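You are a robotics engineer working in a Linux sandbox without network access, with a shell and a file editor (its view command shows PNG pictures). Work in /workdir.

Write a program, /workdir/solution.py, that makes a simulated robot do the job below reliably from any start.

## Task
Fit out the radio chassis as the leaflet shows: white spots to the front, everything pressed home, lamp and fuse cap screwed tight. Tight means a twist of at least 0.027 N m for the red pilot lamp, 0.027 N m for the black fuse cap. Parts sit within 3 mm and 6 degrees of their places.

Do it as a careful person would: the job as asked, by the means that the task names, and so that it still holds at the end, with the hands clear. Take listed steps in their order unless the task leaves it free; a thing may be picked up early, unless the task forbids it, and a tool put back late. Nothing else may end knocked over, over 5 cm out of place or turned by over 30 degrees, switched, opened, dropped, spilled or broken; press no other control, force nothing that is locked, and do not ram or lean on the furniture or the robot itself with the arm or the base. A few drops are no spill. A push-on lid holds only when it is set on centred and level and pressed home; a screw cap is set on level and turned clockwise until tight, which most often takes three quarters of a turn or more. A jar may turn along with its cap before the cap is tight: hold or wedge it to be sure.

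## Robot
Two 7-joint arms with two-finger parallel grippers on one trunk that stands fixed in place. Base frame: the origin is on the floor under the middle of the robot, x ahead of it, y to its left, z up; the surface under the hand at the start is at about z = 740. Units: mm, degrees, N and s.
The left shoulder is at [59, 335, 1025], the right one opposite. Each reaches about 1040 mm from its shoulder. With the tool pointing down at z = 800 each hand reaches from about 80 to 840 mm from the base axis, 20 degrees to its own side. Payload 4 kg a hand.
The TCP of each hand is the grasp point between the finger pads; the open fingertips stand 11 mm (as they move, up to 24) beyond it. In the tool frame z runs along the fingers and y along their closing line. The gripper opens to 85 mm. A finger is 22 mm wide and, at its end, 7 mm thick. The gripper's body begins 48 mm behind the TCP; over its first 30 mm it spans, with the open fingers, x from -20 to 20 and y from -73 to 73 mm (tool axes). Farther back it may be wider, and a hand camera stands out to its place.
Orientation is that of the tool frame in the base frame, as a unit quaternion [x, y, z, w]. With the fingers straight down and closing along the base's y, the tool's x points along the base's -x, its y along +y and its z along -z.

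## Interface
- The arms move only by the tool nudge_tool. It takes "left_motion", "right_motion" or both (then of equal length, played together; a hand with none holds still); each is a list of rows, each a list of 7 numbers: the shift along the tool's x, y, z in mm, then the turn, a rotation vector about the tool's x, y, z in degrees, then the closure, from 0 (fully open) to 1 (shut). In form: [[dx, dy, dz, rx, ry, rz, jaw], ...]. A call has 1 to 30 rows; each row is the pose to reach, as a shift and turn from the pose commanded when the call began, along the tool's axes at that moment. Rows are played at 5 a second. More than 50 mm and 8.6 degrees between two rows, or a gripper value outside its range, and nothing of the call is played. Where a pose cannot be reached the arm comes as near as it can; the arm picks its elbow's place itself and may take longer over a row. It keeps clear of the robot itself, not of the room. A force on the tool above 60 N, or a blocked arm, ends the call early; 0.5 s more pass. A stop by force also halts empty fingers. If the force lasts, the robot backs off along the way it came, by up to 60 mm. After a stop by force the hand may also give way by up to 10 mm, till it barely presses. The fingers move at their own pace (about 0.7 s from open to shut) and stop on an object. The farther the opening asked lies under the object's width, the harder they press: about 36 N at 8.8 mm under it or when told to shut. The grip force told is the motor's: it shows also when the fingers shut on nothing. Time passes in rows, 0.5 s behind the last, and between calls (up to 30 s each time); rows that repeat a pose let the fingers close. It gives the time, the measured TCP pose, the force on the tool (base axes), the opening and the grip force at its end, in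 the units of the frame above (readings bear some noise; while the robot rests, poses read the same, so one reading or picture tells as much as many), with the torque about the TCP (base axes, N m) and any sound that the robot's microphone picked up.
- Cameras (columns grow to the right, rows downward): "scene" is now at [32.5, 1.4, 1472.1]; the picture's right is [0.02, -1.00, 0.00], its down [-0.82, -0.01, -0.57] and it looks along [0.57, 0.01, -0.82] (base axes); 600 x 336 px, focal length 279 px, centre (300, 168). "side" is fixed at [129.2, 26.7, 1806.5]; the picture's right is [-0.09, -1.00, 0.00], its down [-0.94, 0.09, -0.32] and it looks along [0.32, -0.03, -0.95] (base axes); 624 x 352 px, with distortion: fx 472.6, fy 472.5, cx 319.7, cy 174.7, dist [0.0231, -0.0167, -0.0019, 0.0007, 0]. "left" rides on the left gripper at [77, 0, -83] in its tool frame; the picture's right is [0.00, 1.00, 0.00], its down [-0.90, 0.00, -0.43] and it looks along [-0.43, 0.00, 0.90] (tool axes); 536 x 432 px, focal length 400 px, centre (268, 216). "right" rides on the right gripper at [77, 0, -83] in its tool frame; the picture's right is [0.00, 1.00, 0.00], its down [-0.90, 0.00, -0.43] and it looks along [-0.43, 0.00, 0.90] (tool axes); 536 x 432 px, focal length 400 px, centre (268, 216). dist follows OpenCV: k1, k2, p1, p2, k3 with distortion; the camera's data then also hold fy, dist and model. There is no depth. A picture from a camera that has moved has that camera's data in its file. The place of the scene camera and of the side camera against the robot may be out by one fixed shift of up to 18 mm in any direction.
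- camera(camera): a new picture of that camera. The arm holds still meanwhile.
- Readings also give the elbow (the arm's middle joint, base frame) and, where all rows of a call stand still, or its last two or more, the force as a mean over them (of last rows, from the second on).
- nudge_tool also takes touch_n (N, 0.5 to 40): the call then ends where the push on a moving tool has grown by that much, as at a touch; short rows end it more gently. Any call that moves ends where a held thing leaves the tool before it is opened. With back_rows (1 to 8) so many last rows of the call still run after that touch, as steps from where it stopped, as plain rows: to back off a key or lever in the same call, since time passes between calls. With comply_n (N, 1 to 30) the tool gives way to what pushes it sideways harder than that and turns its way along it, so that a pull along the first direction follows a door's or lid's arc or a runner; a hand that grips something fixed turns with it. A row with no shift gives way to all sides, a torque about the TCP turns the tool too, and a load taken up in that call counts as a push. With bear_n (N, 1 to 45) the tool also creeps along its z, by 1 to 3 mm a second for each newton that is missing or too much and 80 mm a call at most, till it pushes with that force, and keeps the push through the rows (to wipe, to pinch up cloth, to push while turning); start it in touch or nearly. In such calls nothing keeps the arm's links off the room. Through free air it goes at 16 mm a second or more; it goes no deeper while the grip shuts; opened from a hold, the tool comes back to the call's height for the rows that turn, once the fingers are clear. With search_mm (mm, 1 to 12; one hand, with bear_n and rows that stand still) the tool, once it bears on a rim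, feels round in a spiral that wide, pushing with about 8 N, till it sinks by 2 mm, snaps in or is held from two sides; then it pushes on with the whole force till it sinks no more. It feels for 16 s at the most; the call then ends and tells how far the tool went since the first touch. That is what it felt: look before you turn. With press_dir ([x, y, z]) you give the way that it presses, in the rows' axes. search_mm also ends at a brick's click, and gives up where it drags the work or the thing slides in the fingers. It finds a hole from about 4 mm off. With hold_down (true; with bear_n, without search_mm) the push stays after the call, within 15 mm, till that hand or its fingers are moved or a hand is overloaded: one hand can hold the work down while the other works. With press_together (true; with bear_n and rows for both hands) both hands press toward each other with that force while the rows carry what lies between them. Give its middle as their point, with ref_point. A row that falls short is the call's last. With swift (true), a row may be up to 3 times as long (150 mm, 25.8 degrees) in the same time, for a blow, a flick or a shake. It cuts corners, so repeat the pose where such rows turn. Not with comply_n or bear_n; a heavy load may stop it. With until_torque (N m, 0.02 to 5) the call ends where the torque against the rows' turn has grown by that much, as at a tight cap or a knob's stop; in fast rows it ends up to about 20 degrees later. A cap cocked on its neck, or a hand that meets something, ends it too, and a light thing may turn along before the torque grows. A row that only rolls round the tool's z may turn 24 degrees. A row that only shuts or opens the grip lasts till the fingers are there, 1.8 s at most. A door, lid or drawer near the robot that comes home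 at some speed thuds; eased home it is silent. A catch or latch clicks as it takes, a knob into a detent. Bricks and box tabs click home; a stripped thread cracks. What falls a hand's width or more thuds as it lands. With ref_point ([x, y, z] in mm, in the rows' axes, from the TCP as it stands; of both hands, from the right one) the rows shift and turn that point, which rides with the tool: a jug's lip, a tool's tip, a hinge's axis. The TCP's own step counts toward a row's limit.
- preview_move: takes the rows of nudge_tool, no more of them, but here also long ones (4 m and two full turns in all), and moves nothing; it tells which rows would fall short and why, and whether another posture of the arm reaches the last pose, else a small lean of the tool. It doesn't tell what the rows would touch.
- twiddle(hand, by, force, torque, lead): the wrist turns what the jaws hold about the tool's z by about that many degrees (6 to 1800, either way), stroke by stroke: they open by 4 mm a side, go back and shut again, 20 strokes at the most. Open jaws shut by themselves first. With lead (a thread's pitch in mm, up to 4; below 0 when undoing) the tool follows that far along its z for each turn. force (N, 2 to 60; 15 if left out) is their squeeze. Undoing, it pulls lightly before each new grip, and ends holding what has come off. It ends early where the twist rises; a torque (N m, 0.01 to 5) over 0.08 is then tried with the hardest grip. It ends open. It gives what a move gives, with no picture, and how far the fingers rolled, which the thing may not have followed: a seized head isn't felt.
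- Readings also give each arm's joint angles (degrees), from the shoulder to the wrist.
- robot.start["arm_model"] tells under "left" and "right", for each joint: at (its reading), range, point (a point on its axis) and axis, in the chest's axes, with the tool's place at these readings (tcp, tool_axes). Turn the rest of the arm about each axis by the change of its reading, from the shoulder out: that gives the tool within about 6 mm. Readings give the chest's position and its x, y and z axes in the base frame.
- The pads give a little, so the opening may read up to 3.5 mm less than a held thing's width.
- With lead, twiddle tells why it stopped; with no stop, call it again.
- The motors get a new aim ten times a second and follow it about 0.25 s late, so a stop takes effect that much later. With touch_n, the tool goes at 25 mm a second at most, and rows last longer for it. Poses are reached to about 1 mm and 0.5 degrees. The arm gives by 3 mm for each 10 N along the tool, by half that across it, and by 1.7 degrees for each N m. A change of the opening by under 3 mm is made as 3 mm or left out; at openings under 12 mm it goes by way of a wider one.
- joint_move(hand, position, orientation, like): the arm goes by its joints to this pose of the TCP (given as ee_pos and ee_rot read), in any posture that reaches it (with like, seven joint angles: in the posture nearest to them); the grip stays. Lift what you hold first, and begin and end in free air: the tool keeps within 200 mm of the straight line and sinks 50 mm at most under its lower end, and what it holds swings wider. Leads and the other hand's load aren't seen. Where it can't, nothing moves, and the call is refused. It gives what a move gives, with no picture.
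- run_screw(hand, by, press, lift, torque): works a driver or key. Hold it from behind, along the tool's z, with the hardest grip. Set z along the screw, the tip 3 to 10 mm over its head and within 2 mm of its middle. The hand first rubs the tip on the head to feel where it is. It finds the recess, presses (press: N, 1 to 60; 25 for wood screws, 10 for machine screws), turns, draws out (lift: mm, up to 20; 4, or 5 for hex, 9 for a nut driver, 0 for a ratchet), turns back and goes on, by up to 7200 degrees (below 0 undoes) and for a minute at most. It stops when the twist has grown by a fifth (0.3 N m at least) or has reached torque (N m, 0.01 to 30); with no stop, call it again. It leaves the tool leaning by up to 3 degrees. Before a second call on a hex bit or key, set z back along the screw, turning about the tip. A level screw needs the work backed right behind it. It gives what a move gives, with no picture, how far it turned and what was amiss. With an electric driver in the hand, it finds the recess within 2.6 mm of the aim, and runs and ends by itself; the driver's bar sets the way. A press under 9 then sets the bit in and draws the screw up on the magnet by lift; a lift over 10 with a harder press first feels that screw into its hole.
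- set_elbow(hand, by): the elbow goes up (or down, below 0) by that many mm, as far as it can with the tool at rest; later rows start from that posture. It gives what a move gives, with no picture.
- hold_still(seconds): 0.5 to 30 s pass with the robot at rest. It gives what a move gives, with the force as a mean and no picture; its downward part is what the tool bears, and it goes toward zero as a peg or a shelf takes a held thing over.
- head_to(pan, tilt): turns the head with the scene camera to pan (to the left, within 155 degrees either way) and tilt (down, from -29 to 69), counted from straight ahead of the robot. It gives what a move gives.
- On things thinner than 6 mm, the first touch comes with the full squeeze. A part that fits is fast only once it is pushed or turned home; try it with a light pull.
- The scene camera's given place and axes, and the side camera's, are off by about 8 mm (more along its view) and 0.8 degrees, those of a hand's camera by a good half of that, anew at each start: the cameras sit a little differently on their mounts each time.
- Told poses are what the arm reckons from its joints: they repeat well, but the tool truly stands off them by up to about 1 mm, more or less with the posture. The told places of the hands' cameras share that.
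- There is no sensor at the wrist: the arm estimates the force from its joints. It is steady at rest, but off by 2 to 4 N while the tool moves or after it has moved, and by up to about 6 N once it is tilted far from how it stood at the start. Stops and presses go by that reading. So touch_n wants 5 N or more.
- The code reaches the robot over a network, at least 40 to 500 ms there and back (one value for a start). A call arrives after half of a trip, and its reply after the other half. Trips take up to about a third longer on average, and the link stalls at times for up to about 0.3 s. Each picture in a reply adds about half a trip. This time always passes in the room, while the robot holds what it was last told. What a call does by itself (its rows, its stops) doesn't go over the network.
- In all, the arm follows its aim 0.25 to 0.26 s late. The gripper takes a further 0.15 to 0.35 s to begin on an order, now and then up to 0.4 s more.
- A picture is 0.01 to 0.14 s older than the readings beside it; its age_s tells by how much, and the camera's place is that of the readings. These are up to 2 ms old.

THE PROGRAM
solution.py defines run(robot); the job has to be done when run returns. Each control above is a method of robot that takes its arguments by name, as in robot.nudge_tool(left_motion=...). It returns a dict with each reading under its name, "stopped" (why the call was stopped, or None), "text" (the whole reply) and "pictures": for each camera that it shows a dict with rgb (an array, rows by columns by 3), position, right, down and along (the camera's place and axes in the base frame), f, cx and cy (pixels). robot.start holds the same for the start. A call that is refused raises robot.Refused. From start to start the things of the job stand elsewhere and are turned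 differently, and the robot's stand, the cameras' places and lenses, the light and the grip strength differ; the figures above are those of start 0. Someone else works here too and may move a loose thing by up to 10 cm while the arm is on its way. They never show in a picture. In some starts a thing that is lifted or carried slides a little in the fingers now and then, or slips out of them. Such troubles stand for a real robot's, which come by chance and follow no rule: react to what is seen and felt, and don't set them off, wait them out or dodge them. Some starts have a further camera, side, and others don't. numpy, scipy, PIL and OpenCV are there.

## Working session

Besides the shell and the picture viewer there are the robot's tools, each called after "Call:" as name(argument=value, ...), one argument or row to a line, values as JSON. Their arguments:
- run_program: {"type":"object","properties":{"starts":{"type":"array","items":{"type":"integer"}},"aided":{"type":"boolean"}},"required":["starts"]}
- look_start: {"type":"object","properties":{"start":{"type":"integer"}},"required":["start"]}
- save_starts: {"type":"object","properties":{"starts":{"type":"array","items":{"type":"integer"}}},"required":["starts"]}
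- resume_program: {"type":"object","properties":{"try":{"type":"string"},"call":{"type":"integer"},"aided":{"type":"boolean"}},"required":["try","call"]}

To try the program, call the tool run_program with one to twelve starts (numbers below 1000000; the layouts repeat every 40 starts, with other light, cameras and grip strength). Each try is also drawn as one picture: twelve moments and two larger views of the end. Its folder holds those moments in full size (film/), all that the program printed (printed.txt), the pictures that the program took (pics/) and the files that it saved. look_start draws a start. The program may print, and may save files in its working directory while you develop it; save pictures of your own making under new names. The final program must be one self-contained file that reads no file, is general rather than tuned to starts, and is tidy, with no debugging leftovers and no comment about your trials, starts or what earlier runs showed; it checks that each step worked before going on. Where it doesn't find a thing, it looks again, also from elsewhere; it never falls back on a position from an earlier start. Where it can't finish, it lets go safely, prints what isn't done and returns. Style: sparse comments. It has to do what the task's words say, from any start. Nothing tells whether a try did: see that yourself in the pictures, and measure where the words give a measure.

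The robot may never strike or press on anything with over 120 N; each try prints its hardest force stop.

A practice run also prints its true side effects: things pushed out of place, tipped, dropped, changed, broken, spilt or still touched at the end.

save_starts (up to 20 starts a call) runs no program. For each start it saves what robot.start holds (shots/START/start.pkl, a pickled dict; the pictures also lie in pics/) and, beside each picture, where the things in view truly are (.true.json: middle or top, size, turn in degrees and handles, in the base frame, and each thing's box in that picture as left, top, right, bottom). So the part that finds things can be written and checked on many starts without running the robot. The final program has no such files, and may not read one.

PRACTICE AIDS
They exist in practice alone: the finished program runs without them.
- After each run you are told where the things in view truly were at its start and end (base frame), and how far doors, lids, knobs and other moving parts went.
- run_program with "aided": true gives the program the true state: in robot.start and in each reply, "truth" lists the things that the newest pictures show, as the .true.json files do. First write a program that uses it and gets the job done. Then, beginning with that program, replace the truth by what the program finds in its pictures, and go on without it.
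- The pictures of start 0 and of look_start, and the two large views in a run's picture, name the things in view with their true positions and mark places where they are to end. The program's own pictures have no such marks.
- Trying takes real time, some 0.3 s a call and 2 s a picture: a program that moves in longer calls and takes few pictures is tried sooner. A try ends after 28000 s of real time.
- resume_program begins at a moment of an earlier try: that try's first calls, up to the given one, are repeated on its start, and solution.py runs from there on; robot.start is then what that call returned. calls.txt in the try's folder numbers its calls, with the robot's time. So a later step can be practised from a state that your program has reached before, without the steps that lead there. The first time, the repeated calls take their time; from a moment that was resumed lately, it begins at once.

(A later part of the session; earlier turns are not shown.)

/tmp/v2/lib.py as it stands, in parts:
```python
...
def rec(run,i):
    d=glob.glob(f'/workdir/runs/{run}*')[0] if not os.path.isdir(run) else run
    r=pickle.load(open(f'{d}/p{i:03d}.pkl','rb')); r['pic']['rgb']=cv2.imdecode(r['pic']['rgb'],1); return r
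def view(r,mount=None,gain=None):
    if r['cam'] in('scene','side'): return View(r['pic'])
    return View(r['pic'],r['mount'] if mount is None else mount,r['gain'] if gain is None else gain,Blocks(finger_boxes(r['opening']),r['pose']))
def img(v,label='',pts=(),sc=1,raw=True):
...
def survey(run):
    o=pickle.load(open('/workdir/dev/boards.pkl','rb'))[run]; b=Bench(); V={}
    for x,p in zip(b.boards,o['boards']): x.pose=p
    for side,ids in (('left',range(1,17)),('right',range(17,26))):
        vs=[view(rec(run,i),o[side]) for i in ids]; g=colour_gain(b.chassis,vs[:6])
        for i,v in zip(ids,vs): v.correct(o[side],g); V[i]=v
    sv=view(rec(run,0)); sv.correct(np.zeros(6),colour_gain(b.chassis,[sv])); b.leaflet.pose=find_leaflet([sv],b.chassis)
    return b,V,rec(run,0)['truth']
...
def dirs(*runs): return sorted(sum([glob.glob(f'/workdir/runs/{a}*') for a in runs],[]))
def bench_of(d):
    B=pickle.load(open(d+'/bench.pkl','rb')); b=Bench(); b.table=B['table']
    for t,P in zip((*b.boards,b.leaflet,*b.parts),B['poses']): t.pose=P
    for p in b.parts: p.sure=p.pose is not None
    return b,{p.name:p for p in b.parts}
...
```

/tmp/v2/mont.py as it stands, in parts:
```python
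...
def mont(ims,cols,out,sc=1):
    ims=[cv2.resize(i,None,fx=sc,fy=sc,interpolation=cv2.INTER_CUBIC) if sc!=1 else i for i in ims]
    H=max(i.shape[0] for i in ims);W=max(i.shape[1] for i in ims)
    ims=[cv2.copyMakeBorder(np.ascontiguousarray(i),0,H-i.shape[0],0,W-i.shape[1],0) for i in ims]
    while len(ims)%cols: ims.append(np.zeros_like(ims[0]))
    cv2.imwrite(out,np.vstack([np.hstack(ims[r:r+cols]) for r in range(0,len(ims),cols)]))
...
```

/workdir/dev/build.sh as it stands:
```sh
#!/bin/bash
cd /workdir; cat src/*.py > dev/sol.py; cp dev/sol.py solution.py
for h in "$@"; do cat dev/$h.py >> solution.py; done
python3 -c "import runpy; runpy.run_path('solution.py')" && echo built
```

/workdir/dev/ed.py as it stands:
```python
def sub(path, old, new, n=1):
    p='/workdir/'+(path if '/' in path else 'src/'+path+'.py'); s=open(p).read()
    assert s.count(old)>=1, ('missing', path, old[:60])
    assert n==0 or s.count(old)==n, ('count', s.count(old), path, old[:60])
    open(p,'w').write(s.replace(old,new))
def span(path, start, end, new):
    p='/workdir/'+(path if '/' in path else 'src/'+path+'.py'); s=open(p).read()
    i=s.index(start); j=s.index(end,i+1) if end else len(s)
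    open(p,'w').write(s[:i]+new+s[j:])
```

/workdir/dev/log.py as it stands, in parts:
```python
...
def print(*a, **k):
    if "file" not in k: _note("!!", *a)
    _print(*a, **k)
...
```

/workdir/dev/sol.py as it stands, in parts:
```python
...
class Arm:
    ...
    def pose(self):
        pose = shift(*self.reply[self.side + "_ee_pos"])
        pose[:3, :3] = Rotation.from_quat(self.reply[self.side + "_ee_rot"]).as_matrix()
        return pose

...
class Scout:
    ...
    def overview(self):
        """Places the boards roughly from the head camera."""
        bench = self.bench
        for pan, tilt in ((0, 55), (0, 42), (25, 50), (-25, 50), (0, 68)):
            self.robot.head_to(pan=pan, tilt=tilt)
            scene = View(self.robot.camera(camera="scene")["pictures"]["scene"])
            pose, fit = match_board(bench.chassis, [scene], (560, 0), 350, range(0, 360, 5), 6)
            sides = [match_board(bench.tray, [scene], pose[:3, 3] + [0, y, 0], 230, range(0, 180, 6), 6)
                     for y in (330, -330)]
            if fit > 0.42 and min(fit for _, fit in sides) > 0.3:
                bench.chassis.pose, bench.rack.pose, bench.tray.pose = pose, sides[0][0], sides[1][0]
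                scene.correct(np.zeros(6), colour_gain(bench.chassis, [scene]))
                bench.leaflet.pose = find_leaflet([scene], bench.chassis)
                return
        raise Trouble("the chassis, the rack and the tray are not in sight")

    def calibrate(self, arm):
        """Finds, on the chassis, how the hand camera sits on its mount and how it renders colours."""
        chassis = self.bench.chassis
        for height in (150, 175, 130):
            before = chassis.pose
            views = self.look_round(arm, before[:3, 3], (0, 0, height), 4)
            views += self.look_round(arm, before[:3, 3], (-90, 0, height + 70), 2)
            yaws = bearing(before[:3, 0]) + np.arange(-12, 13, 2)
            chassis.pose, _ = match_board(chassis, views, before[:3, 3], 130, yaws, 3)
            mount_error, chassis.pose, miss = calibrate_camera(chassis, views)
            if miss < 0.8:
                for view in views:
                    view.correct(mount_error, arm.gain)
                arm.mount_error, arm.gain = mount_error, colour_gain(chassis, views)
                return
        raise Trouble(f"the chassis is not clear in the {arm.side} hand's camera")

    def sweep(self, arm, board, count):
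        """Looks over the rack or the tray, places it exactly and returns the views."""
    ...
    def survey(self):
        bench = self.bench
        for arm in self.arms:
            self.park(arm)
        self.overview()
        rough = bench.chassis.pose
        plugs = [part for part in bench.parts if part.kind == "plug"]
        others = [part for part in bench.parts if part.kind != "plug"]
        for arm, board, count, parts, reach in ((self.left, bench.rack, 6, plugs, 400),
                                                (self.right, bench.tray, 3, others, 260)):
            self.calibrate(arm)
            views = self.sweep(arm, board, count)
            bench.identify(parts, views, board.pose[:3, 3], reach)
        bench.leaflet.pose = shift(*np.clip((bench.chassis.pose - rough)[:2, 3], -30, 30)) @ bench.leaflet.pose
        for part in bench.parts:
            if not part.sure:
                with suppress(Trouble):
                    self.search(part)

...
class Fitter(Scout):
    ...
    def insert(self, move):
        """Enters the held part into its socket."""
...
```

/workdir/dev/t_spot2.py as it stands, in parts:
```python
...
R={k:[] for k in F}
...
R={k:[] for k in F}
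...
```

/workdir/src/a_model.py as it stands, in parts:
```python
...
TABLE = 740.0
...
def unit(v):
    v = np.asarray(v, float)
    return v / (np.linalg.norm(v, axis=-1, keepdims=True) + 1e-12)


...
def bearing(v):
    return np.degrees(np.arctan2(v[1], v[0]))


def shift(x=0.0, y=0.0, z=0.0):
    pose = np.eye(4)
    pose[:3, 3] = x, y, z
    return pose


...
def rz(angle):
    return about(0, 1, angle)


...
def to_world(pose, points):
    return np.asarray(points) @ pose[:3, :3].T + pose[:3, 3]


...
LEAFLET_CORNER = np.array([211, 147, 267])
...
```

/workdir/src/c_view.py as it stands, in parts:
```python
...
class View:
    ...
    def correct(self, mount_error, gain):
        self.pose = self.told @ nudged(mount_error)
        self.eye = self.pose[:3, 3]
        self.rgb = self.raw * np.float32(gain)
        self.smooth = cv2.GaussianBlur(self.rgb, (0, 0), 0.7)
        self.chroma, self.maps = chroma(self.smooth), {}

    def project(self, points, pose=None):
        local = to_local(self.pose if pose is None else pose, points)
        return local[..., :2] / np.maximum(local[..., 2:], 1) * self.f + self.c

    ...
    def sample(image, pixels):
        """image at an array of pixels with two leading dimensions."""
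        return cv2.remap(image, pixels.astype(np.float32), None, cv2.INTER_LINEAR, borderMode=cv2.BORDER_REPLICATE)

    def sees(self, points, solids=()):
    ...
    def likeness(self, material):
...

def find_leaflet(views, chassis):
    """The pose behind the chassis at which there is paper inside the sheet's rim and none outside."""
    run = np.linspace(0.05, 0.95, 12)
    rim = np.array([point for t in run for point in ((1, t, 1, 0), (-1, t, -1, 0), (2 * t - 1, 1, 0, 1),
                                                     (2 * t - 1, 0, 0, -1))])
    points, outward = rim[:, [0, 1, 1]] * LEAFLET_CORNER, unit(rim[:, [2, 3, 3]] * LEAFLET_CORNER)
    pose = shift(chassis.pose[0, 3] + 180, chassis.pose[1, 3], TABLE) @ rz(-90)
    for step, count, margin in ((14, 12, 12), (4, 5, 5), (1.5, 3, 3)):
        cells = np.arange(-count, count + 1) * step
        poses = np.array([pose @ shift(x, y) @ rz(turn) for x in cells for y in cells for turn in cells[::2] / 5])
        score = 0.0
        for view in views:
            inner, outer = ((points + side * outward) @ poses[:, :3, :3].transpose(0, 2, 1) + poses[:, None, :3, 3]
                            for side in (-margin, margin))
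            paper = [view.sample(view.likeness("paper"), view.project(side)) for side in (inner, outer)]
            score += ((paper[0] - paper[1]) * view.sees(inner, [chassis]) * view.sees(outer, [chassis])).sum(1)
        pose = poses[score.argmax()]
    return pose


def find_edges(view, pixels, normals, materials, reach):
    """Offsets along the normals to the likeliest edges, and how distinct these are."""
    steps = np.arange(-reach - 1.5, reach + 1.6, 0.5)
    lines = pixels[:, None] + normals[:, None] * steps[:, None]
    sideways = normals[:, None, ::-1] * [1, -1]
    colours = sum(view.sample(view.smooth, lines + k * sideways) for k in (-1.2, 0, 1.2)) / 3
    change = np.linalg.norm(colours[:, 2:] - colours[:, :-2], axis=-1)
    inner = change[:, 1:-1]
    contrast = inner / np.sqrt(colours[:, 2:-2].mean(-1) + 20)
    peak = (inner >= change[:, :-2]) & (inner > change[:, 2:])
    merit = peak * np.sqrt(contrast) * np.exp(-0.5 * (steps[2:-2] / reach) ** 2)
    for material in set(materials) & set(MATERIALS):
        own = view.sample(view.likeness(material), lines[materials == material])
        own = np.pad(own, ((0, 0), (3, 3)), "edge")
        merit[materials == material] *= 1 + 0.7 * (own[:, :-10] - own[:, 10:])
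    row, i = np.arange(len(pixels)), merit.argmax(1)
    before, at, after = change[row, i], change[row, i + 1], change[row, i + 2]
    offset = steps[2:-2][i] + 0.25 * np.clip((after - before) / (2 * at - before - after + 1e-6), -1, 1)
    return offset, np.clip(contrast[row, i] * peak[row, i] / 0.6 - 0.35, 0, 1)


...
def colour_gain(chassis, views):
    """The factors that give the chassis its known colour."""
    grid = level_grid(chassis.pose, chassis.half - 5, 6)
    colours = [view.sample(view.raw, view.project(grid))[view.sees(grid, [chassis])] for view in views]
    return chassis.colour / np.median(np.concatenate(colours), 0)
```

```bash
cd /workdir && sed -n 365,427p src/a_model.py && cat > dev/t_leaf.py <<'E'
from lib import *
for d in dirs('016','017','018','019','020','023'):
    if not os.path.exists(d+'/bench.pkl'): continue
    b,P=bench_of(d); c,l=b.chassis.pose,b.leaflet.pose
    s=int(d.split('start')[1])
    print(s,s%40,'ch',c[:2,3].round(),round(bearing(c[:3,0])),'leaf',l[:2,3].round(),round(bearing(l[:3,0]),1),'rel',(l-c)[:2,3].round(), 'rack',b.rack.pose[:2,3].round(),'tray',b.tray.pose[:2,3].round())
E
dev/build.sh log; python dev/t_leaf.py | sort -k2,2n
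```

```text
        points, tangents = map(np.concatenate, zip(*curves))
        return points, tangents, np.full(len(points), "")


RINGS = [(-128, 66, (135, 42, 38)), (-67, 66, (150, 115, 56)), (-6, 66, (112, 110, 108)),
         (55, 66, (170, 168, 158)), (88, -6, (170, 88, 40))]
RACK_HOLES = [(x, y, 10.3) for y in (0, 90) for x in (-90, -30, 30, 90)] + [(30, -90, 8.2)]
LEAFLET_CORNER = np.array([211, 147, 267])
WOOD, BAKELITE, BAIZE = (160, 130, 90), (80, 56, 46), (62, 82, 64)


def make_boards():
    discs = [(x, y, 21.9, colour) for x, y, colour in RINGS] + [(118, -66, 15, (62, 50, 46))]
    discs += [(x, y, 12.7, BAKELITE) for x, y, _ in RINGS] + [(x, 0, 12.7, BAKELITE) for x in (-122, -50, 22)]
    posts = [(x, -68, 4, 16) for x in (-122, -60, -4)] + [(56, -68, 8.5, 11), (138, -12, 8.5, 11)]
    fittings = [((95, 30, 0), (155, 100, 52))] + [((x - r, y - r, 0), (x + r, y + r, h)) for x, y, r, h in posts]
    return (Board("chassis", (159.5, 99.5), 54, (90, 97, 100), discs, fittings),
            Board("rack", (125, 135), 19, WOOD, [(*hole, (50, 40, 26)) for hole in RACK_HOLES]),
            Board("tray", (125, 135), 19, WOOD))


def make_leaflet():
    """The leaflet's stand, posed by the middle of the sheet's lower edge."""
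    half, depth, height = LEAFLET_CORNER
    return Blocks([((-half - 6, depth * i / 8 - 3, 0), (half + 6, depth + 45, height * (i + 1) / 8 + 4))
                   for i in range(8)])


# ---------------------------------------------------------------- the hand

def tip_length(opening):
    """How far the fingertips stand beyond the TCP."""
    return 24.3 - 57 * (1 - np.sqrt(1 - (opening / 114 - 0.1045) ** 2))


def finger_boxes(opening):
    h, e, wide = opening / 2, tip_length(opening), 61 + 0.15 * opening
    one = [(11, h, h + 7, e - 38, e), (8, h + 7, h + 13.5, e - 40, e - 6), (14, h - 1, h + 16, e - 58, e - 38),
           (14, h + 16, h + 32, e - 60, e - 43), (19, 0.6 * h, (h + 38 + wide) / 2, e - 76, e - 58),
           (20, 20, wide, -95, e - 76)]
    return [box for x, y0, y1, z0, z1 in one
            for box in (((-x, y0, z0), (x, y1, z1)), ((-x, -y1, z0), (x, -y0, z1)))]


CAMERA = (77, 0, -83)
HAND_BOXES = [((-20, -30, -100), (20, 30, -48)), ((-57, -17, -119), (-30, 17, -81)),
              ((62, -22, -116), (100, 22, -80)), ((35, -46, -173), (81, 46, -139))]


def box_points(low, high, spacing):
    axes = [np.linspace(a, b, int(np.ceil((b - a) / spacing)) + 1) for a, b in zip(low, high)]
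    points = np.stack(np.meshgrid(*axes), -1).reshape(-1, 3)
    return points[box_distance(points, low, high) > -1e-6]


@lru_cache(maxsize=None)
def hand_points(opening):
    """Points on the hand and wrist in the tool frame, and the room that each should have."""
    fingers = finger_boxes(opening)
    tips = np.concatenate([box_points(*box, 7.5) for box in fingers[:4]])
    links = np.concatenate([box_points(*box, 14) for box in fingers[4:] + HAND_BOXES])
    wrist = np.concatenate([circle(0, 0, z, 39 if z > -200 else 48, 14)[0] for z in range(-100, -370, -24)])
    return np.r_[tips, links, wrist], np.repeat([0.0, 2.5, 10.0], [len(tips), len(links), len(wrist)])
built
1040 0 ch [526. -46.] -91 leaf [689. -96.] -93.9 rel [163. -50.] rack [491. 257.] tray [ 492. -357.]
200 0 ch [526. -46.] -91 leaf [691. -95.] -93.9 rel [165. -49.] rack [491. 257.] tray [ 491. -356.]
201 1 ch [471.   8.] -95 leaf [638. -62.] -100.1 rel [168. -70.] rack [477. 366.] tray [ 409. -315.]
1042 2 ch [529. -34.] 2 leaf [705.  33.] -80.3 rel [176.  66.] rack [445. 311.] tray [ 574. -317.]
202 2 ch [529. -34.] 2 leaf [729.  44.] -82.1 rel [200.  78.] rack [446. 310.] tray [ 574. -317.]
203 3 ch [551.   3.] -81 leaf [744. -49.] -76.1 rel [193. -52.] rack [463. 314.] tray [ 571. -327.]
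1004 4 ch [571. -77.] -78 leaf [ 769. -117.] -88.9 rel [198. -39.] rack [466. 228.] tray [ 596. -397.]
1044 4 ch [572. -78.] -78 leaf [ 772. -114.] -88.3 rel [199. -36.] rack [466. 227.] tray [ 597. -399.]
205 5 ch [533.  -0.] -90 leaf [684. -45.] -90.5 rel [151. -45.] rack [493. 319.] tray [ 496. -320.]
1046 6 ch [634. -14.] -101 leaf [829. -26.] -106.3 rel [194. -13.] rack [659. 307.] tray [ 544. -319.]
166 6 ch [635. -15.] -102 leaf [828. -21.] -106.1 rel [193.  -7.] rack [659. 307.] tray [ 545. -319.]
206 6 ch [635. -14.] -101 leaf [833. -29.] -103.5 rel [198. -15.] rack [659. 308.] tray [ 545. -319.]
1007 7 ch [618.  27.] -75 leaf [747.  74.] -77.3 rel [130.  48.] rack [499. 327.] tray [ 658. -294.]
167 7 ch [618.  27.] -76 leaf [747.  78.] -76.1 rel [129.  51.] rack [500. 327.] tray [ 659. -293.]
208 8 ch [613. -73.] -85 leaf [ 797. -116.] -87.1 rel [184. -43.] rack [545. 243.] tray [ 614. -408.]
1009 9 ch [555.  -5.] -97 leaf [738. -22.] -97.9 rel [183. -17.] rack [553. 318.] tray [ 496. -331.]
210 10 ch [623. -50.] -85 leaf [799. -50.] -97.1 rel [176.  -0.] rack [560. 246.] tray [ 614. -362.]
250 10 ch [622. -51.] -85 leaf [808. -50.] -96.7 rel [186.   1.] rack [560. 246.] tray [ 613. -361.]
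211 11 ch [457. -39.] 8 leaf [647. -27.] -93.5 rel [190.  12.] rack [440. 308.] tray [ 418. -337.]
251 11 ch [458. -39.] 8 leaf [651. -20.] -92.3 rel [193.  19.] rack [441. 309.] tray [ 419. -337.]
1052 12 ch [635. -34.] -103 leaf [789. -57.] -102.7 rel [154. -24.] rack [661. 298.] tray [ 536. -338.]
172 12 ch [636. -34.] -103 leaf [802. -60.] -100.7 rel [166. -27.] rack [661. 296.] tray [ 536. -339.]
1013 13 ch [ 578. -162.] -4 leaf [ 765. -186.] -102.7 rel [187. -24.] rack [625. 175.] tray [ 490. -440.]
1053 13 ch [ 578. -162.] -4 leaf [ 738. -188.] -103.3 rel [160. -26.] rack [625. 175.] tray [ 490. -441.]
174 14 ch [665. -23.] -103 leaf [836. -65.] -108.5 rel [171. -42.] rack [683. 291.] tray [ 563. -336.]
214 14 ch [665. -23.] -103 leaf [830. -70.] -106.7 rel [164. -47.] rack [683. 291.] tray [ 564. -335.]
215 15 ch [626.  12.] -86 leaf [804.  -8.] -86.5 rel [178. -20.] rack [565. 311.] tray [ 614. -310.]
1016 16 ch [596. -32.] -170 leaf [783.  59.] -79.9 rel [187.  91.] rack [488. 311.] tray [ 662. -315.]
176 16 ch [596. -32.] -170 leaf [783.  64.] -79.9 rel [187.  95.] rack [488. 310.] tray [ 662. -315.]
217 17 ch [493.   8.] -89 leaf [649.   0.] -91.7 rel [156.  -8.] rack [450. 328.] tray [ 472. -332.]
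218 18 ch [ 483. -159.] -97 leaf [ 626. -288.] -108.5 rel [ 143. -128.] rack [482. 164.] tray [ 407. -473.]
219 19 ch [464.   4.] 23 leaf [684.  -4.] -76.1 rel [220.  -9.] rack [406. 316.] tray [ 500. -324.]
220 20 ch [451. -44.] -88 leaf [643. -43.] -78.9 rel [191.   1.] rack [400. 273.] tray [ 431. -380.]
221 21 ch [584. -51.] -178 leaf [783. -77.] -82.3 rel [200. -26.] rack [541. 309.] tray [ 585. -314.]
1062 22 ch [654. -38.] 9 leaf [833.  22.] -86.1 rel [179.  60.] rack [573. 339.] tray [ 647. -305.]
182 22 ch [654. -38.] 8 leaf [839.  20.] -86.1 rel [185.  58.] rack [573. 341.] tray [ 647. -304.]
1023 23 ch [573.  -8.] 68 leaf [769. -90.] -104.9 rel [197. -82.] rack [634. 312.] tray [ 493. -319.]
183 23 ch [572.  -8.] 68 leaf [763. -89.] -103.9 rel [191. -81.] rack [634. 314.] tray [ 493. -320.]
1064 24 ch [630. -80.] -94 leaf [ 813. -118.] -85.1 rel [183. -38.] rack [615. 242.] tray [ 566. -398.]
184 24 ch [630. -80.] -95 leaf [ 818. -115.] -89.5 rel [187. -35.] rack [615. 242.] tray [ 566. -398.]
225 25 ch [533. -92.] -166 leaf [739. -89.] -92.9 rel [206.   3.] rack [489. 267.] tray [ 538. -386.]
226 26 ch [578. -41.] 107 leaf [766. -71.] -82.7 rel [188. -30.] rack [457. 272.] tray [ 613. -354.]
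1027 27 ch [465.   5.] -89 leaf [651. -19.] -101.1 rel [187. -24.] rack [420. 324.] tray [ 437. -309.]
187 27 ch [465.   5.] -89 leaf [648. -14.] -101.3 rel [183. -19.] rack [421. 325.] tray [ 436. -309.]
227 27 ch [464.   5.] -89 leaf [641. -16.] -102.9 rel [177. -21.] rack [421. 324.] tray [ 436. -310.]
228 28 ch [586. -27.] -77 leaf [782. -53.] -88.9 rel [195. -26.] rack [476. 277.] tray [ 616. -342.]
229 29 ch [608. -15.] -75 leaf [795.   9.] -69.5 rel [187.  23.] rack [488. 285.] tray [ 670. -331.]
1070 30 ch [677. -18.] -85 leaf [874. -28.] -99.3 rel [197. -10.] rack [612. 297.] tray [ 676. -326.]
190 30 ch [678. -17.] -85 leaf [872. -27.] -97.7 rel [194. -10.] rack [611. 298.] tray [ 677. -325.]
231 31 ch [604.  56.] -83 leaf [767.  27.] -83.9 rel [163. -28.] rack [525. 369.] tray [ 601. -272.]
1032 32 ch [ 587. -128.] -103 leaf [ 731. -238.] -94.5 rel [ 144. -110.] rack [612. 175.] tray [ 488. -432.]
1073 33 ch [540. -80.] -89 leaf [ 728. -135.] -76.1 rel [188. -54.] rack [491. 239.] tray [ 520. -383.]
1034 34 ch [478. -32.] -97 leaf [650. -57.] -100.1 rel [172. -25.] rack [478. 290.] tray [ 397. -333.]
1035 35 ch [621. -27.] -102 leaf [793. -43.] -115.1 rel [172. -16.] rack [647. 294.] tray [ 531. -335.]
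1076 36 ch [612. -24.] -94 leaf [ 798. -105.] -119.7 rel [187. -81.] rack [658. 304.] tray [ 534. -341.]
196 36 ch [611. -25.] -94 leaf [ 807. -115.] -114.5 rel [196. -90.] rack [657. 303.] tray [ 533. -341.]
1037 37 ch [578. -76.] -2 leaf [766.  -4.] -76.3 rel [189.  72.] rack [489. 240.] tray [ 626. -375.]
1038 38 ch [620. -56.] -83 leaf [ 791. -136.] -93.9 rel [171. -80.] rack [542. 259.] tray [ 618. -381.]
1079 39 ch [436.  37.] -89 leaf [621.  31.] -97.7 rel [185.  -6.] rack [389. 356.] tray [ 417. -300.]
199 39 ch [435.  36.] -89 leaf [625.  33.] -95.7 rel [190.  -4.] rack [390. 356.] tray [ 415. -301.]
```

```bash
cd /workdir && cat > dev/t_leaf2.py <<'E'
from lib import *
d=dirs(sys.argv[1])[0]; b,P=bench_of(d)
last={}
for i in range(1,26):
    r=rec(d,i); last[r['cam']]=r
t=np.linspace(0,1,200)[:,None]
H=LEAFLET_CORNER
rim=np.r_[(2*t-1)*[H[0],0,0], [H[0],0,0]+t*[0,H[1],H[2]], [-H[0],0,0]+t*[0,H[1],H[2]]]
ims=[]
for i in range(1,26):
    r=rec(d,i); v=view(r,last[r['cam']]['mount'],last[r['cam']]['gain'])
    n=v.sees(to_world(b.leaflet.pose,rim),[b.chassis]).sum()
    print(i,r['cam'],v.eye.round(),n)
    if n>60: ims.append(img(v,i,[(to_world(b.leaflet.pose,rim),(0,0,255))]))
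mont(ims[:9],3,'/workdir/pics/m.png',0.9)
E
python dev/t_leaf2.py 023_start1053
```

```text
1 left [462. -56. 997.] 116
2 left [ 484. -181. 1024.] 46
3 left [ 588. -179. 1034.] 0
4 left [ 588.  -75. 1024.] 3
5 left [ 644.   -5. 1093.] 68
6 left [ 413. -238. 1093.] 97
7 left [ 531.  139. 1132.] 70
8 left [ 597.  103. 1131.] 0
9 left [ 660.  142. 1131.] 0
10 left [ 658.  216. 1131.] 0
11 left [ 595.  252. 1130.] 112
12 left [ 531.  214. 1131.] 139
13 right [ 515. -127. 1024.] 83
14 right [ 614. -100. 1024.] 54
15 right [ 640. -198. 1024.] 0
16 right [ 542. -224. 1024.] 29
17 right [ 497. -302. 1094.] 86
18 right [ 659.  -22. 1094.] 11
19 right [ 502. -356. 1129.] 0
20 right [ 501. -481. 1128.] 23
21 right [ 394. -419. 1129.] 153
22 left [ 591.  242. 1132.] 165
23 left [ 677.  228. 1131.] 67
24 left [ 691.  143. 1132.] 0
25 left [ 614.  102. 1132.] 0
```

View /workdir/pics/m.png

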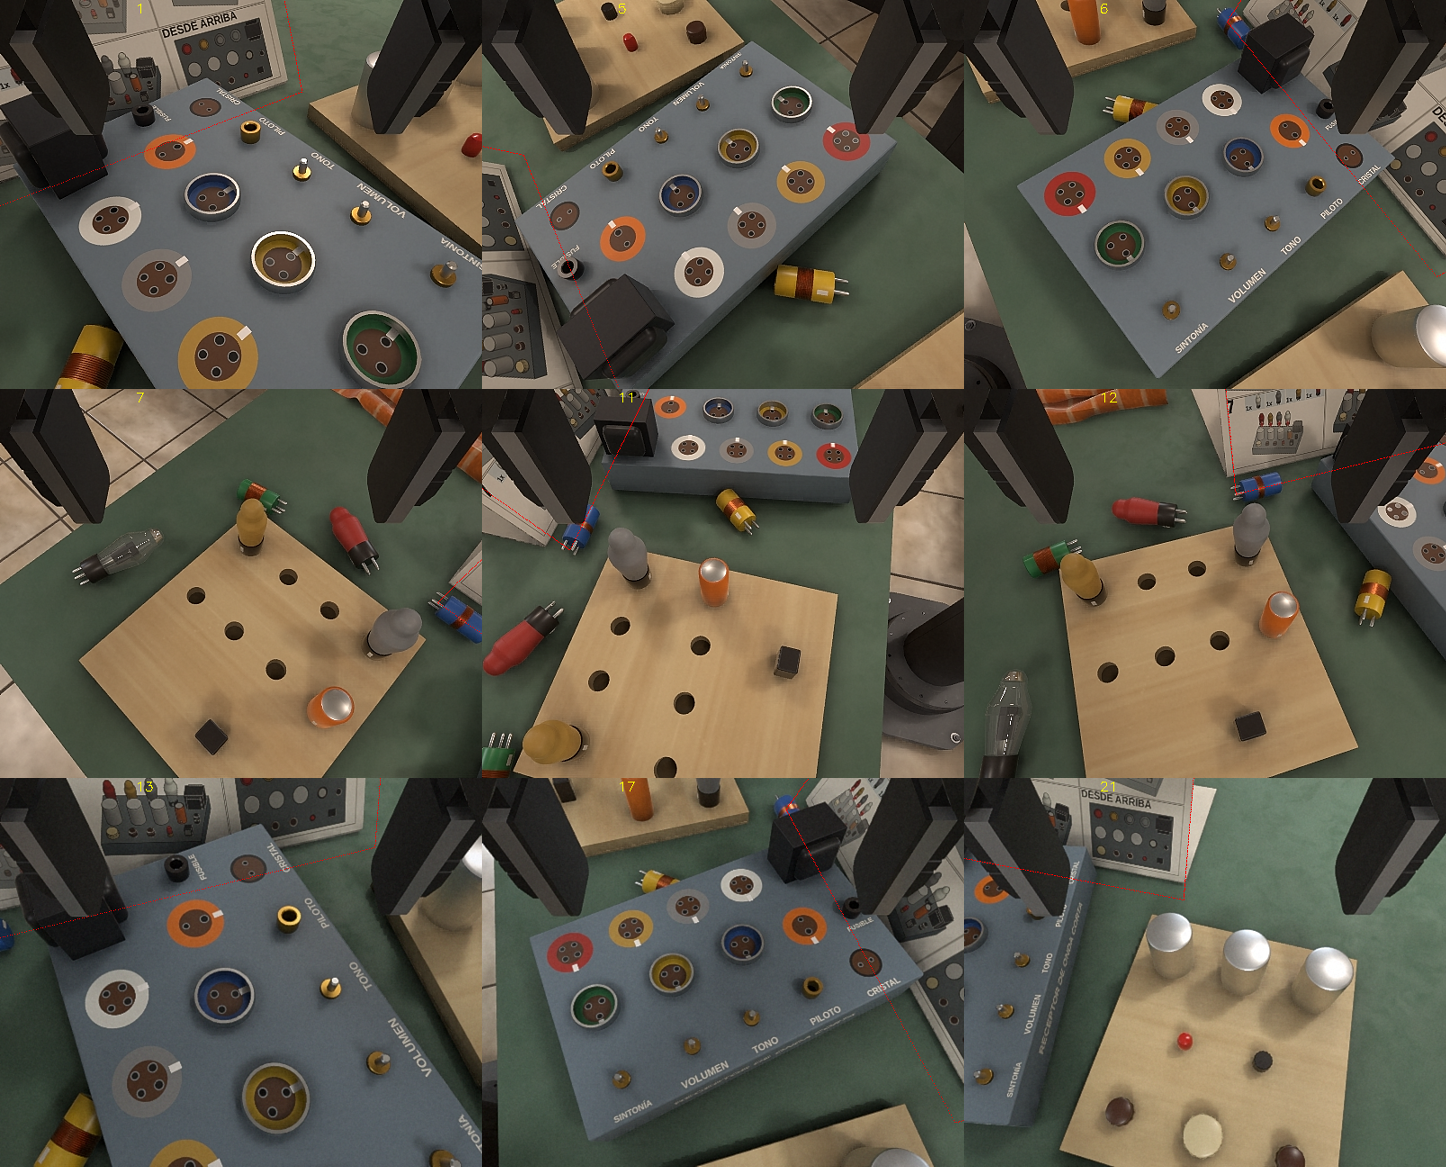

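```bash
cd /workdir && cat > /tmp/e.py <<'E'
import sys; sys.path.insert(0,'/workdir/dev')
from ed import *
span('c_view','def find_leaflet','def find_edges','''def find_leaflet(views, chassis, pose, reach):
    """The pose within reach of the given one that has paper inside the sheet's rim and baize outside."""
    run = np.linspace(0.02, 0.98, 16)
    rim = np.array([point for t in run for point in ((1, t * t, 1, 0), (-1, t * t, -1, 0), (2 * t - 1, 1, 0, 1),
                                                     (t, 0, 0, -1), (-t, 0, 0, -1))])
    points, outward = rim[:, [0, 1, 1]] * LEAFLET_CORNER, unit(rim[:, [2, 3, 3]] * LEAFLET_CORNER)
    for step, count, margin in ((14, 2 * round(reach / 28), 12), (4, 4, 5), (1.5, 2, 3)):
        cells = np.arange(-count, count + 1) * step
        poses = np.array([pose @ shift(x, y) @ rz(turn) for x in cells for y in cells for turn in cells[::2] / 5])
        inner, outer = ((points + side * outward) @ poses[:, :3, :3].transpose(0, 2, 1) + poses[:, None, :3, 3]
                        for side in (-margin, margin))
        score = -np.linalg.norm(poses - pose, axis=(1, 2)) / 200
        for view in views:
            sheet = view.likeness("paper") - view.likeness("baize")
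            contrast = view.sample(sheet, view.project(inner)) - view.sample(sheet, view.project(outer))
            score += (contrast * view.sees(inner, [chassis]) * view.sees(outer, [chassis])).sum(1)
        pose = poses[score.argmax()]
    return pose


''')
sub('g_scout','''                bench.leaflet.pose = find_leaflet([scene], bench.chassis)
''','''                behind = shift(pose[0, 3] + 180, pose[1, 3], TABLE) @ rz(-90)
                bench.leaflet.pose = find_leaflet([scene], bench.chassis, behind, 168)
''')
sub('g_scout','''        """Finds, on the chassis, how the hand camera sits on its mount and how it renders colours."""
''','''        """Finds how the hand camera sits on its mount and renders colours; returns its views of the chassis."""
''')
sub('g_scout','''                arm.mount_error, arm.gain = mount_error, colour_gain(chassis, views)
                return
''','''                arm.mount_error, arm.gain = mount_error, colour_gain(chassis, views)
                for view in views:
                    view.correct(mount_error, arm.gain)
                return views
''')
sub('g_scout','''        rough = bench.chassis.pose
''','')
sub('g_scout','''        for arm, board, count, parts, reach in ((self.left''','''        seen = []
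        for arm, board, count, parts, reach in ((self.left''')
sub('g_scout','''            self.calibrate(arm)
            views = self.sweep(arm, board, count)
''','''            seen += self.calibrate(arm)
            views = self.sweep(arm, board, count)
            seen += views
            bench.leaflet.pose = find_leaflet(seen, bench.chassis, bench.leaflet.pose, 56)
''')
sub('g_scout','''        bench.leaflet.pose = shift(*np.clip((bench.chassis.pose - rough)[:2, 3], -30, 30)) @ bench.leaflet.pose
''','')
E
python /tmp/e.py; dev/build.sh log
cat > dev/t_leaf3.py <<'E'
from lib import *
k,n=int(sys.argv[1]),int(sys.argv[2])
for d in dirs('016','017','018','019','020','023')[k::n]:
    if not os.path.exists(d+'/bench.pkl'): continue
    b,P=bench_of(d); s=int(d.split('start')[1])
    try: R=[rec(d,i) for i in range(0,23)]
    except Exception as e: continue
    last={r['cam']:r for r in R}
    sv=view(R[0]); c=b.chassis.pose; rough=R[1]['state']['chassis']; b.chassis.pose=rough
    sv.correct(np.zeros(6),colour_gain(b.chassis,[sv])); t0=time.process_time()
    p0=find_leaflet([sv],b.chassis,shift(rough[0,3]+180,rough[1,3],TABLE)@rz(-90),168); t1=time.process_time()
    b.chassis.pose=c
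    V=[view(r,last[r['cam']]['mount'],last[r['cam']]['gain']) for r in R[1:22] if r['cam']!='scene']
    p1=find_leaflet(V[:12],b.chassis,p0,56); p2=find_leaflet(V,b.chassis,p1,56)
    f=lambda p:'%4.0f %5.0f %6.1f |'%(*p[:2,3],bearing(p[:3,0]))
    print('%4d %2d'%(s,s%40),f(b.leaflet.pose),f(p0),f(p1),f(p2),'%.1f %.1f'%(t1-t0,time.process_time()-t1),flush=True)
E
(python dev/t_leaf3.py 0 2 > /tmp/a.txt &  python dev/t_leaf3.py 1 2 > /tmp/b.txt; wait); cat /tmp/a.txt /tmp/b.txt | sort -k2,2n
```

```text
built
 200  0  691   -95  -93.9 |  718  -102  -94.0 |  694   -95  -94.0 |  694   -96  -94.0 | 0.4 0.8
1040  0  689   -96  -93.9 |  705   -96  -94.0 |  693   -97  -94.0 |  693   -97  -94.0 | 0.4 0.7
 201  1  638   -62 -100.1 |  640   -64 -100.2 |  635   -65 -101.2 |  635   -63 -100.6 | 0.6 0.8
 202  2  729    44  -82.1 |  732    34  -81.4 |  719    40  -79.8 |  720    39  -79.8 | 0.8 0.8
1042  2  705    33  -80.3 |  711    23  -78.8 |  719    42  -79.8 |  719    40  -79.8 | 0.4 0.7
 203  3  744   -49  -76.1 |  729   -62  -76.6 |  752   -42  -76.6 |  750   -42  -76.6 | 0.7 0.8
1004  4  769  -117  -88.9 |  783  -146  -89.0 |  770  -110  -89.0 |  770  -112  -88.4 | 0.4 0.8
1044  4  772  -114  -88.3 |  766  -115  -88.4 |  771  -110  -88.4 |  771  -110  -88.4 | 0.4 0.7
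 205  5  684   -45  -90.5 |  682   -54  -91.0 |  686   -40  -92.0 |  686   -40  -91.4 | 0.7 0.8
 166  6  828   -21 -106.1 |  805   -23 -105.8 |  829   -27 -106.4 |  829   -27 -106.4 | 1.0 0.8
 206  6  833   -29 -103.5 |  832   -25 -104.6 |  830   -24 -106.2 |  829   -28 -106.2 | 0.9 0.8
1046  6  829   -26 -106.3 |  835   -28 -105.8 |  828   -28 -106.8 |  828   -28 -106.2 | 0.5 0.7
 167  7  747    78  -76.1 |  734    64  -76.2 |  746    82  -77.2 |  747    83  -76.6 | 0.9 0.9
1007  7  747    74  -77.3 |  743    84  -78.2 |  746    83  -76.6 |  746    83  -76.6 | 0.5 0.8
 208  8  797  -116  -87.1 |  788  -129  -87.4 |  803  -111  -89.0 |  805  -111  -88.4 | 0.5 0.8
1009  9  738   -22  -97.9 |  757   -19  -98.0 |  735   -22  -99.0 |  735   -25  -99.0 | 0.9 0.8
 210 10  799   -50  -97.1 |  790   -60  -97.2 |  808   -46  -98.2 |  807   -44  -98.8 | 0.4 0.8
 250 10  808   -50  -96.7 |  808   -48  -97.2 |  809   -45  -98.8 |  807   -49  -98.8 | 0.5 0.8
 211 11  647   -27  -93.5 |  632   -20  -93.4 |  650   -22  -92.8 |  650   -24  -92.8 | 0.4 0.8
 251 11  651   -20  -92.3 |  633    -2  -92.4 |  651   -20  -93.4 |  650   -23  -92.8 | 0.4 0.8
 172 12  802   -60 -100.7 |  809   -68 -100.6 |  799   -57 -100.6 |  799   -57 -100.6 | 0.5 1.0
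1052 12  789   -57 -102.7 |  759   -54 -101.8 |  798   -57 -100.8 |  799   -58 -100.2 | 0.4 0.7
1013 13  765  -186 -102.7 |  740  -191 -103.4 |  766  -190 -104.4 |  766  -190 -104.4 | 0.4 0.8
1053 13  738  -188 -103.3 |  742  -168 -103.8 |  767  -190 -104.4 |  767  -191 -104.4 | 0.7 0.7
 174 14  836   -65 -108.5 |  830   -58 -106.8 |  836   -67 -106.2 |  836   -67 -106.2 | 0.9 1.0
 214 14  830   -70 -106.7 |  841   -54 -106.8 |  835   -66 -106.2 |  835   -66 -106.2 | 0.4 0.8
 215 15  804    -8  -86.5 |  816   -19  -86.2 |  809    -7  -87.2 |  811    -8  -86.6 | 0.6 0.8
 176 16  783    64  -79.9 |  782    64  -79.4 |  783    58  -79.4 |  785    57  -79.4 | 0.4 0.8
1016 16  783    59  -79.9 |  778    47  -79.8 |  784    60  -79.2 |  786    58  -79.2 | 0.4 0.8
 217 17  649     0  -91.7 |  650   -23  -91.6 |  680    16  -91.0 |  680    16  -91.0 | 0.5 0.8
 218 18  626  -288 -108.5 |  640  -287 -107.8 |  628  -289 -107.2 |  628  -289 -107.2 | 0.9 0.8
 219 19  684    -4  -76.1 |  690    -8  -77.2 |  684    -5  -77.8 |  684    -5  -77.8 | 0.4 0.8
 220 20  643   -43  -78.9 |  637   -53  -78.8 |  643   -38  -79.4 |  643   -38  -79.4 | 0.4 0.8
 221 21  783   -77  -82.3 |  778   -74  -82.2 |  788   -74  -81.6 |  788   -74  -81.6 | 0.4 0.7
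 182 22  839    20  -86.1 |  838    19  -86.0 |  841    26  -85.4 |  840    25  -85.4 | 0.4 0.8
1062 22  833    22  -86.1 |  836    22  -85.4 |  840    24  -85.4 |  840    23  -85.4 | 0.7 0.7
 183 23  763   -89 -103.9 |  758   -90 -104.2 |  766   -91 -104.2 |  766   -92 -104.2 | 0.7 0.7
1023 23  769   -90 -104.9 |  775  -106 -104.6 |  764   -92 -104.6 |  764   -93 -104.6 | 0.4 0.7
 184 24  818  -115  -89.5 |  824  -142  -87.8 |  815  -112  -86.2 |  815  -116  -86.2 | 0.5 0.8
1064 24  813  -118  -85.1 |  800  -132  -86.0 |  817  -114  -86.0 |  817  -116  -86.0 | 0.4 0.7
 225 25  739   -89  -92.9 |  724   -86  -92.4 |  749   -85  -93.0 |  749   -84  -93.0 | 0.4 0.7
 226 26  766   -71  -82.7 |  760   -76  -82.8 |  765   -68  -83.4 |  765   -68  -83.4 | 0.4 0.8
 187 27  648   -14 -101.3 |  631    -6 -100.6 |  654   -14 -101.6 |  652   -15 -101.6 | 0.6 0.8
 227 27  641   -16 -102.9 |  645    -2 -101.2 |  654   -11 -102.2 |  652   -14 -101.6 | 0.9 0.8
1027 27  651   -19 -101.1 |  633   -11 -101.2 |  652   -13 -102.2 |  652   -13 -101.6 | 0.4 0.7
 228 28  782   -53  -88.9 |  780   -71  -88.4 |  787   -51  -90.0 |  785   -51  -90.0 | 0.7 0.8
 229 29  795     9  -69.5 |  800    15  -68.6 |  792     4  -68.6 |  793     4  -68.0 | 0.4 0.8
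 190 30  872   -27  -97.7 |  882   -41  -97.8 |  877   -25  -98.8 |  875   -28  -99.4 | 0.7 0.8
1070 30  874   -28  -99.3 |  853   -24  -99.4 |  877   -26  -99.4 |  876   -26  -99.4 | 0.5 0.7
 231 31  767    27  -83.9 |  751    16  -83.4 |  772    30  -82.4 |  772    30  -82.4 | 0.4 0.8
1032 32  731  -238  -94.5 |  706  -264  -95.0 |  730  -233  -96.0 |  730  -233  -95.4 | 0.4 0.8
1073 33  728  -135  -76.1 |  742  -137  -76.6 |  732  -131  -76.0 |  732  -131  -76.0 | 0.4 0.8
1034 34  650   -57 -100.1 |  638   -58  -99.6 |  653   -59 -100.6 |  653   -59 -100.0 | 0.7 0.7
1035 35  793   -43 -115.1 |  776   -51 -110.2 |  807   -52 -110.2 |  806   -55 -110.2 | 0.8 0.7
 196 36  807  -115 -114.5 |  800  -105 -115.0 |  815  -113 -115.6 |  813  -114 -115.6 | 0.6 0.7
1076 36  798  -105 -119.7 |  787  -107 -116.4 |  814  -112 -115.4 |  814  -112 -115.4 | 0.4 0.7
1037 37  766    -4  -76.3 |  774    -7  -75.8 |  765     3  -76.4 |  766     0  -76.4 | 0.6 0.7
1038 38  791  -136  -93.9 |  785  -148  -93.4 |  797  -127  -95.8 |  795  -128  -95.8 | 0.8 0.7
 199 39  625    33  -95.7 |  618    50  -96.2 |  622    39  -96.8 |  621    35  -96.8 | 0.4 0.8
1079 39  621    31  -97.7 |  607    19  -97.8 |  622    36  -96.8 |  623    35  -96.8 | 0.5 0.7
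```

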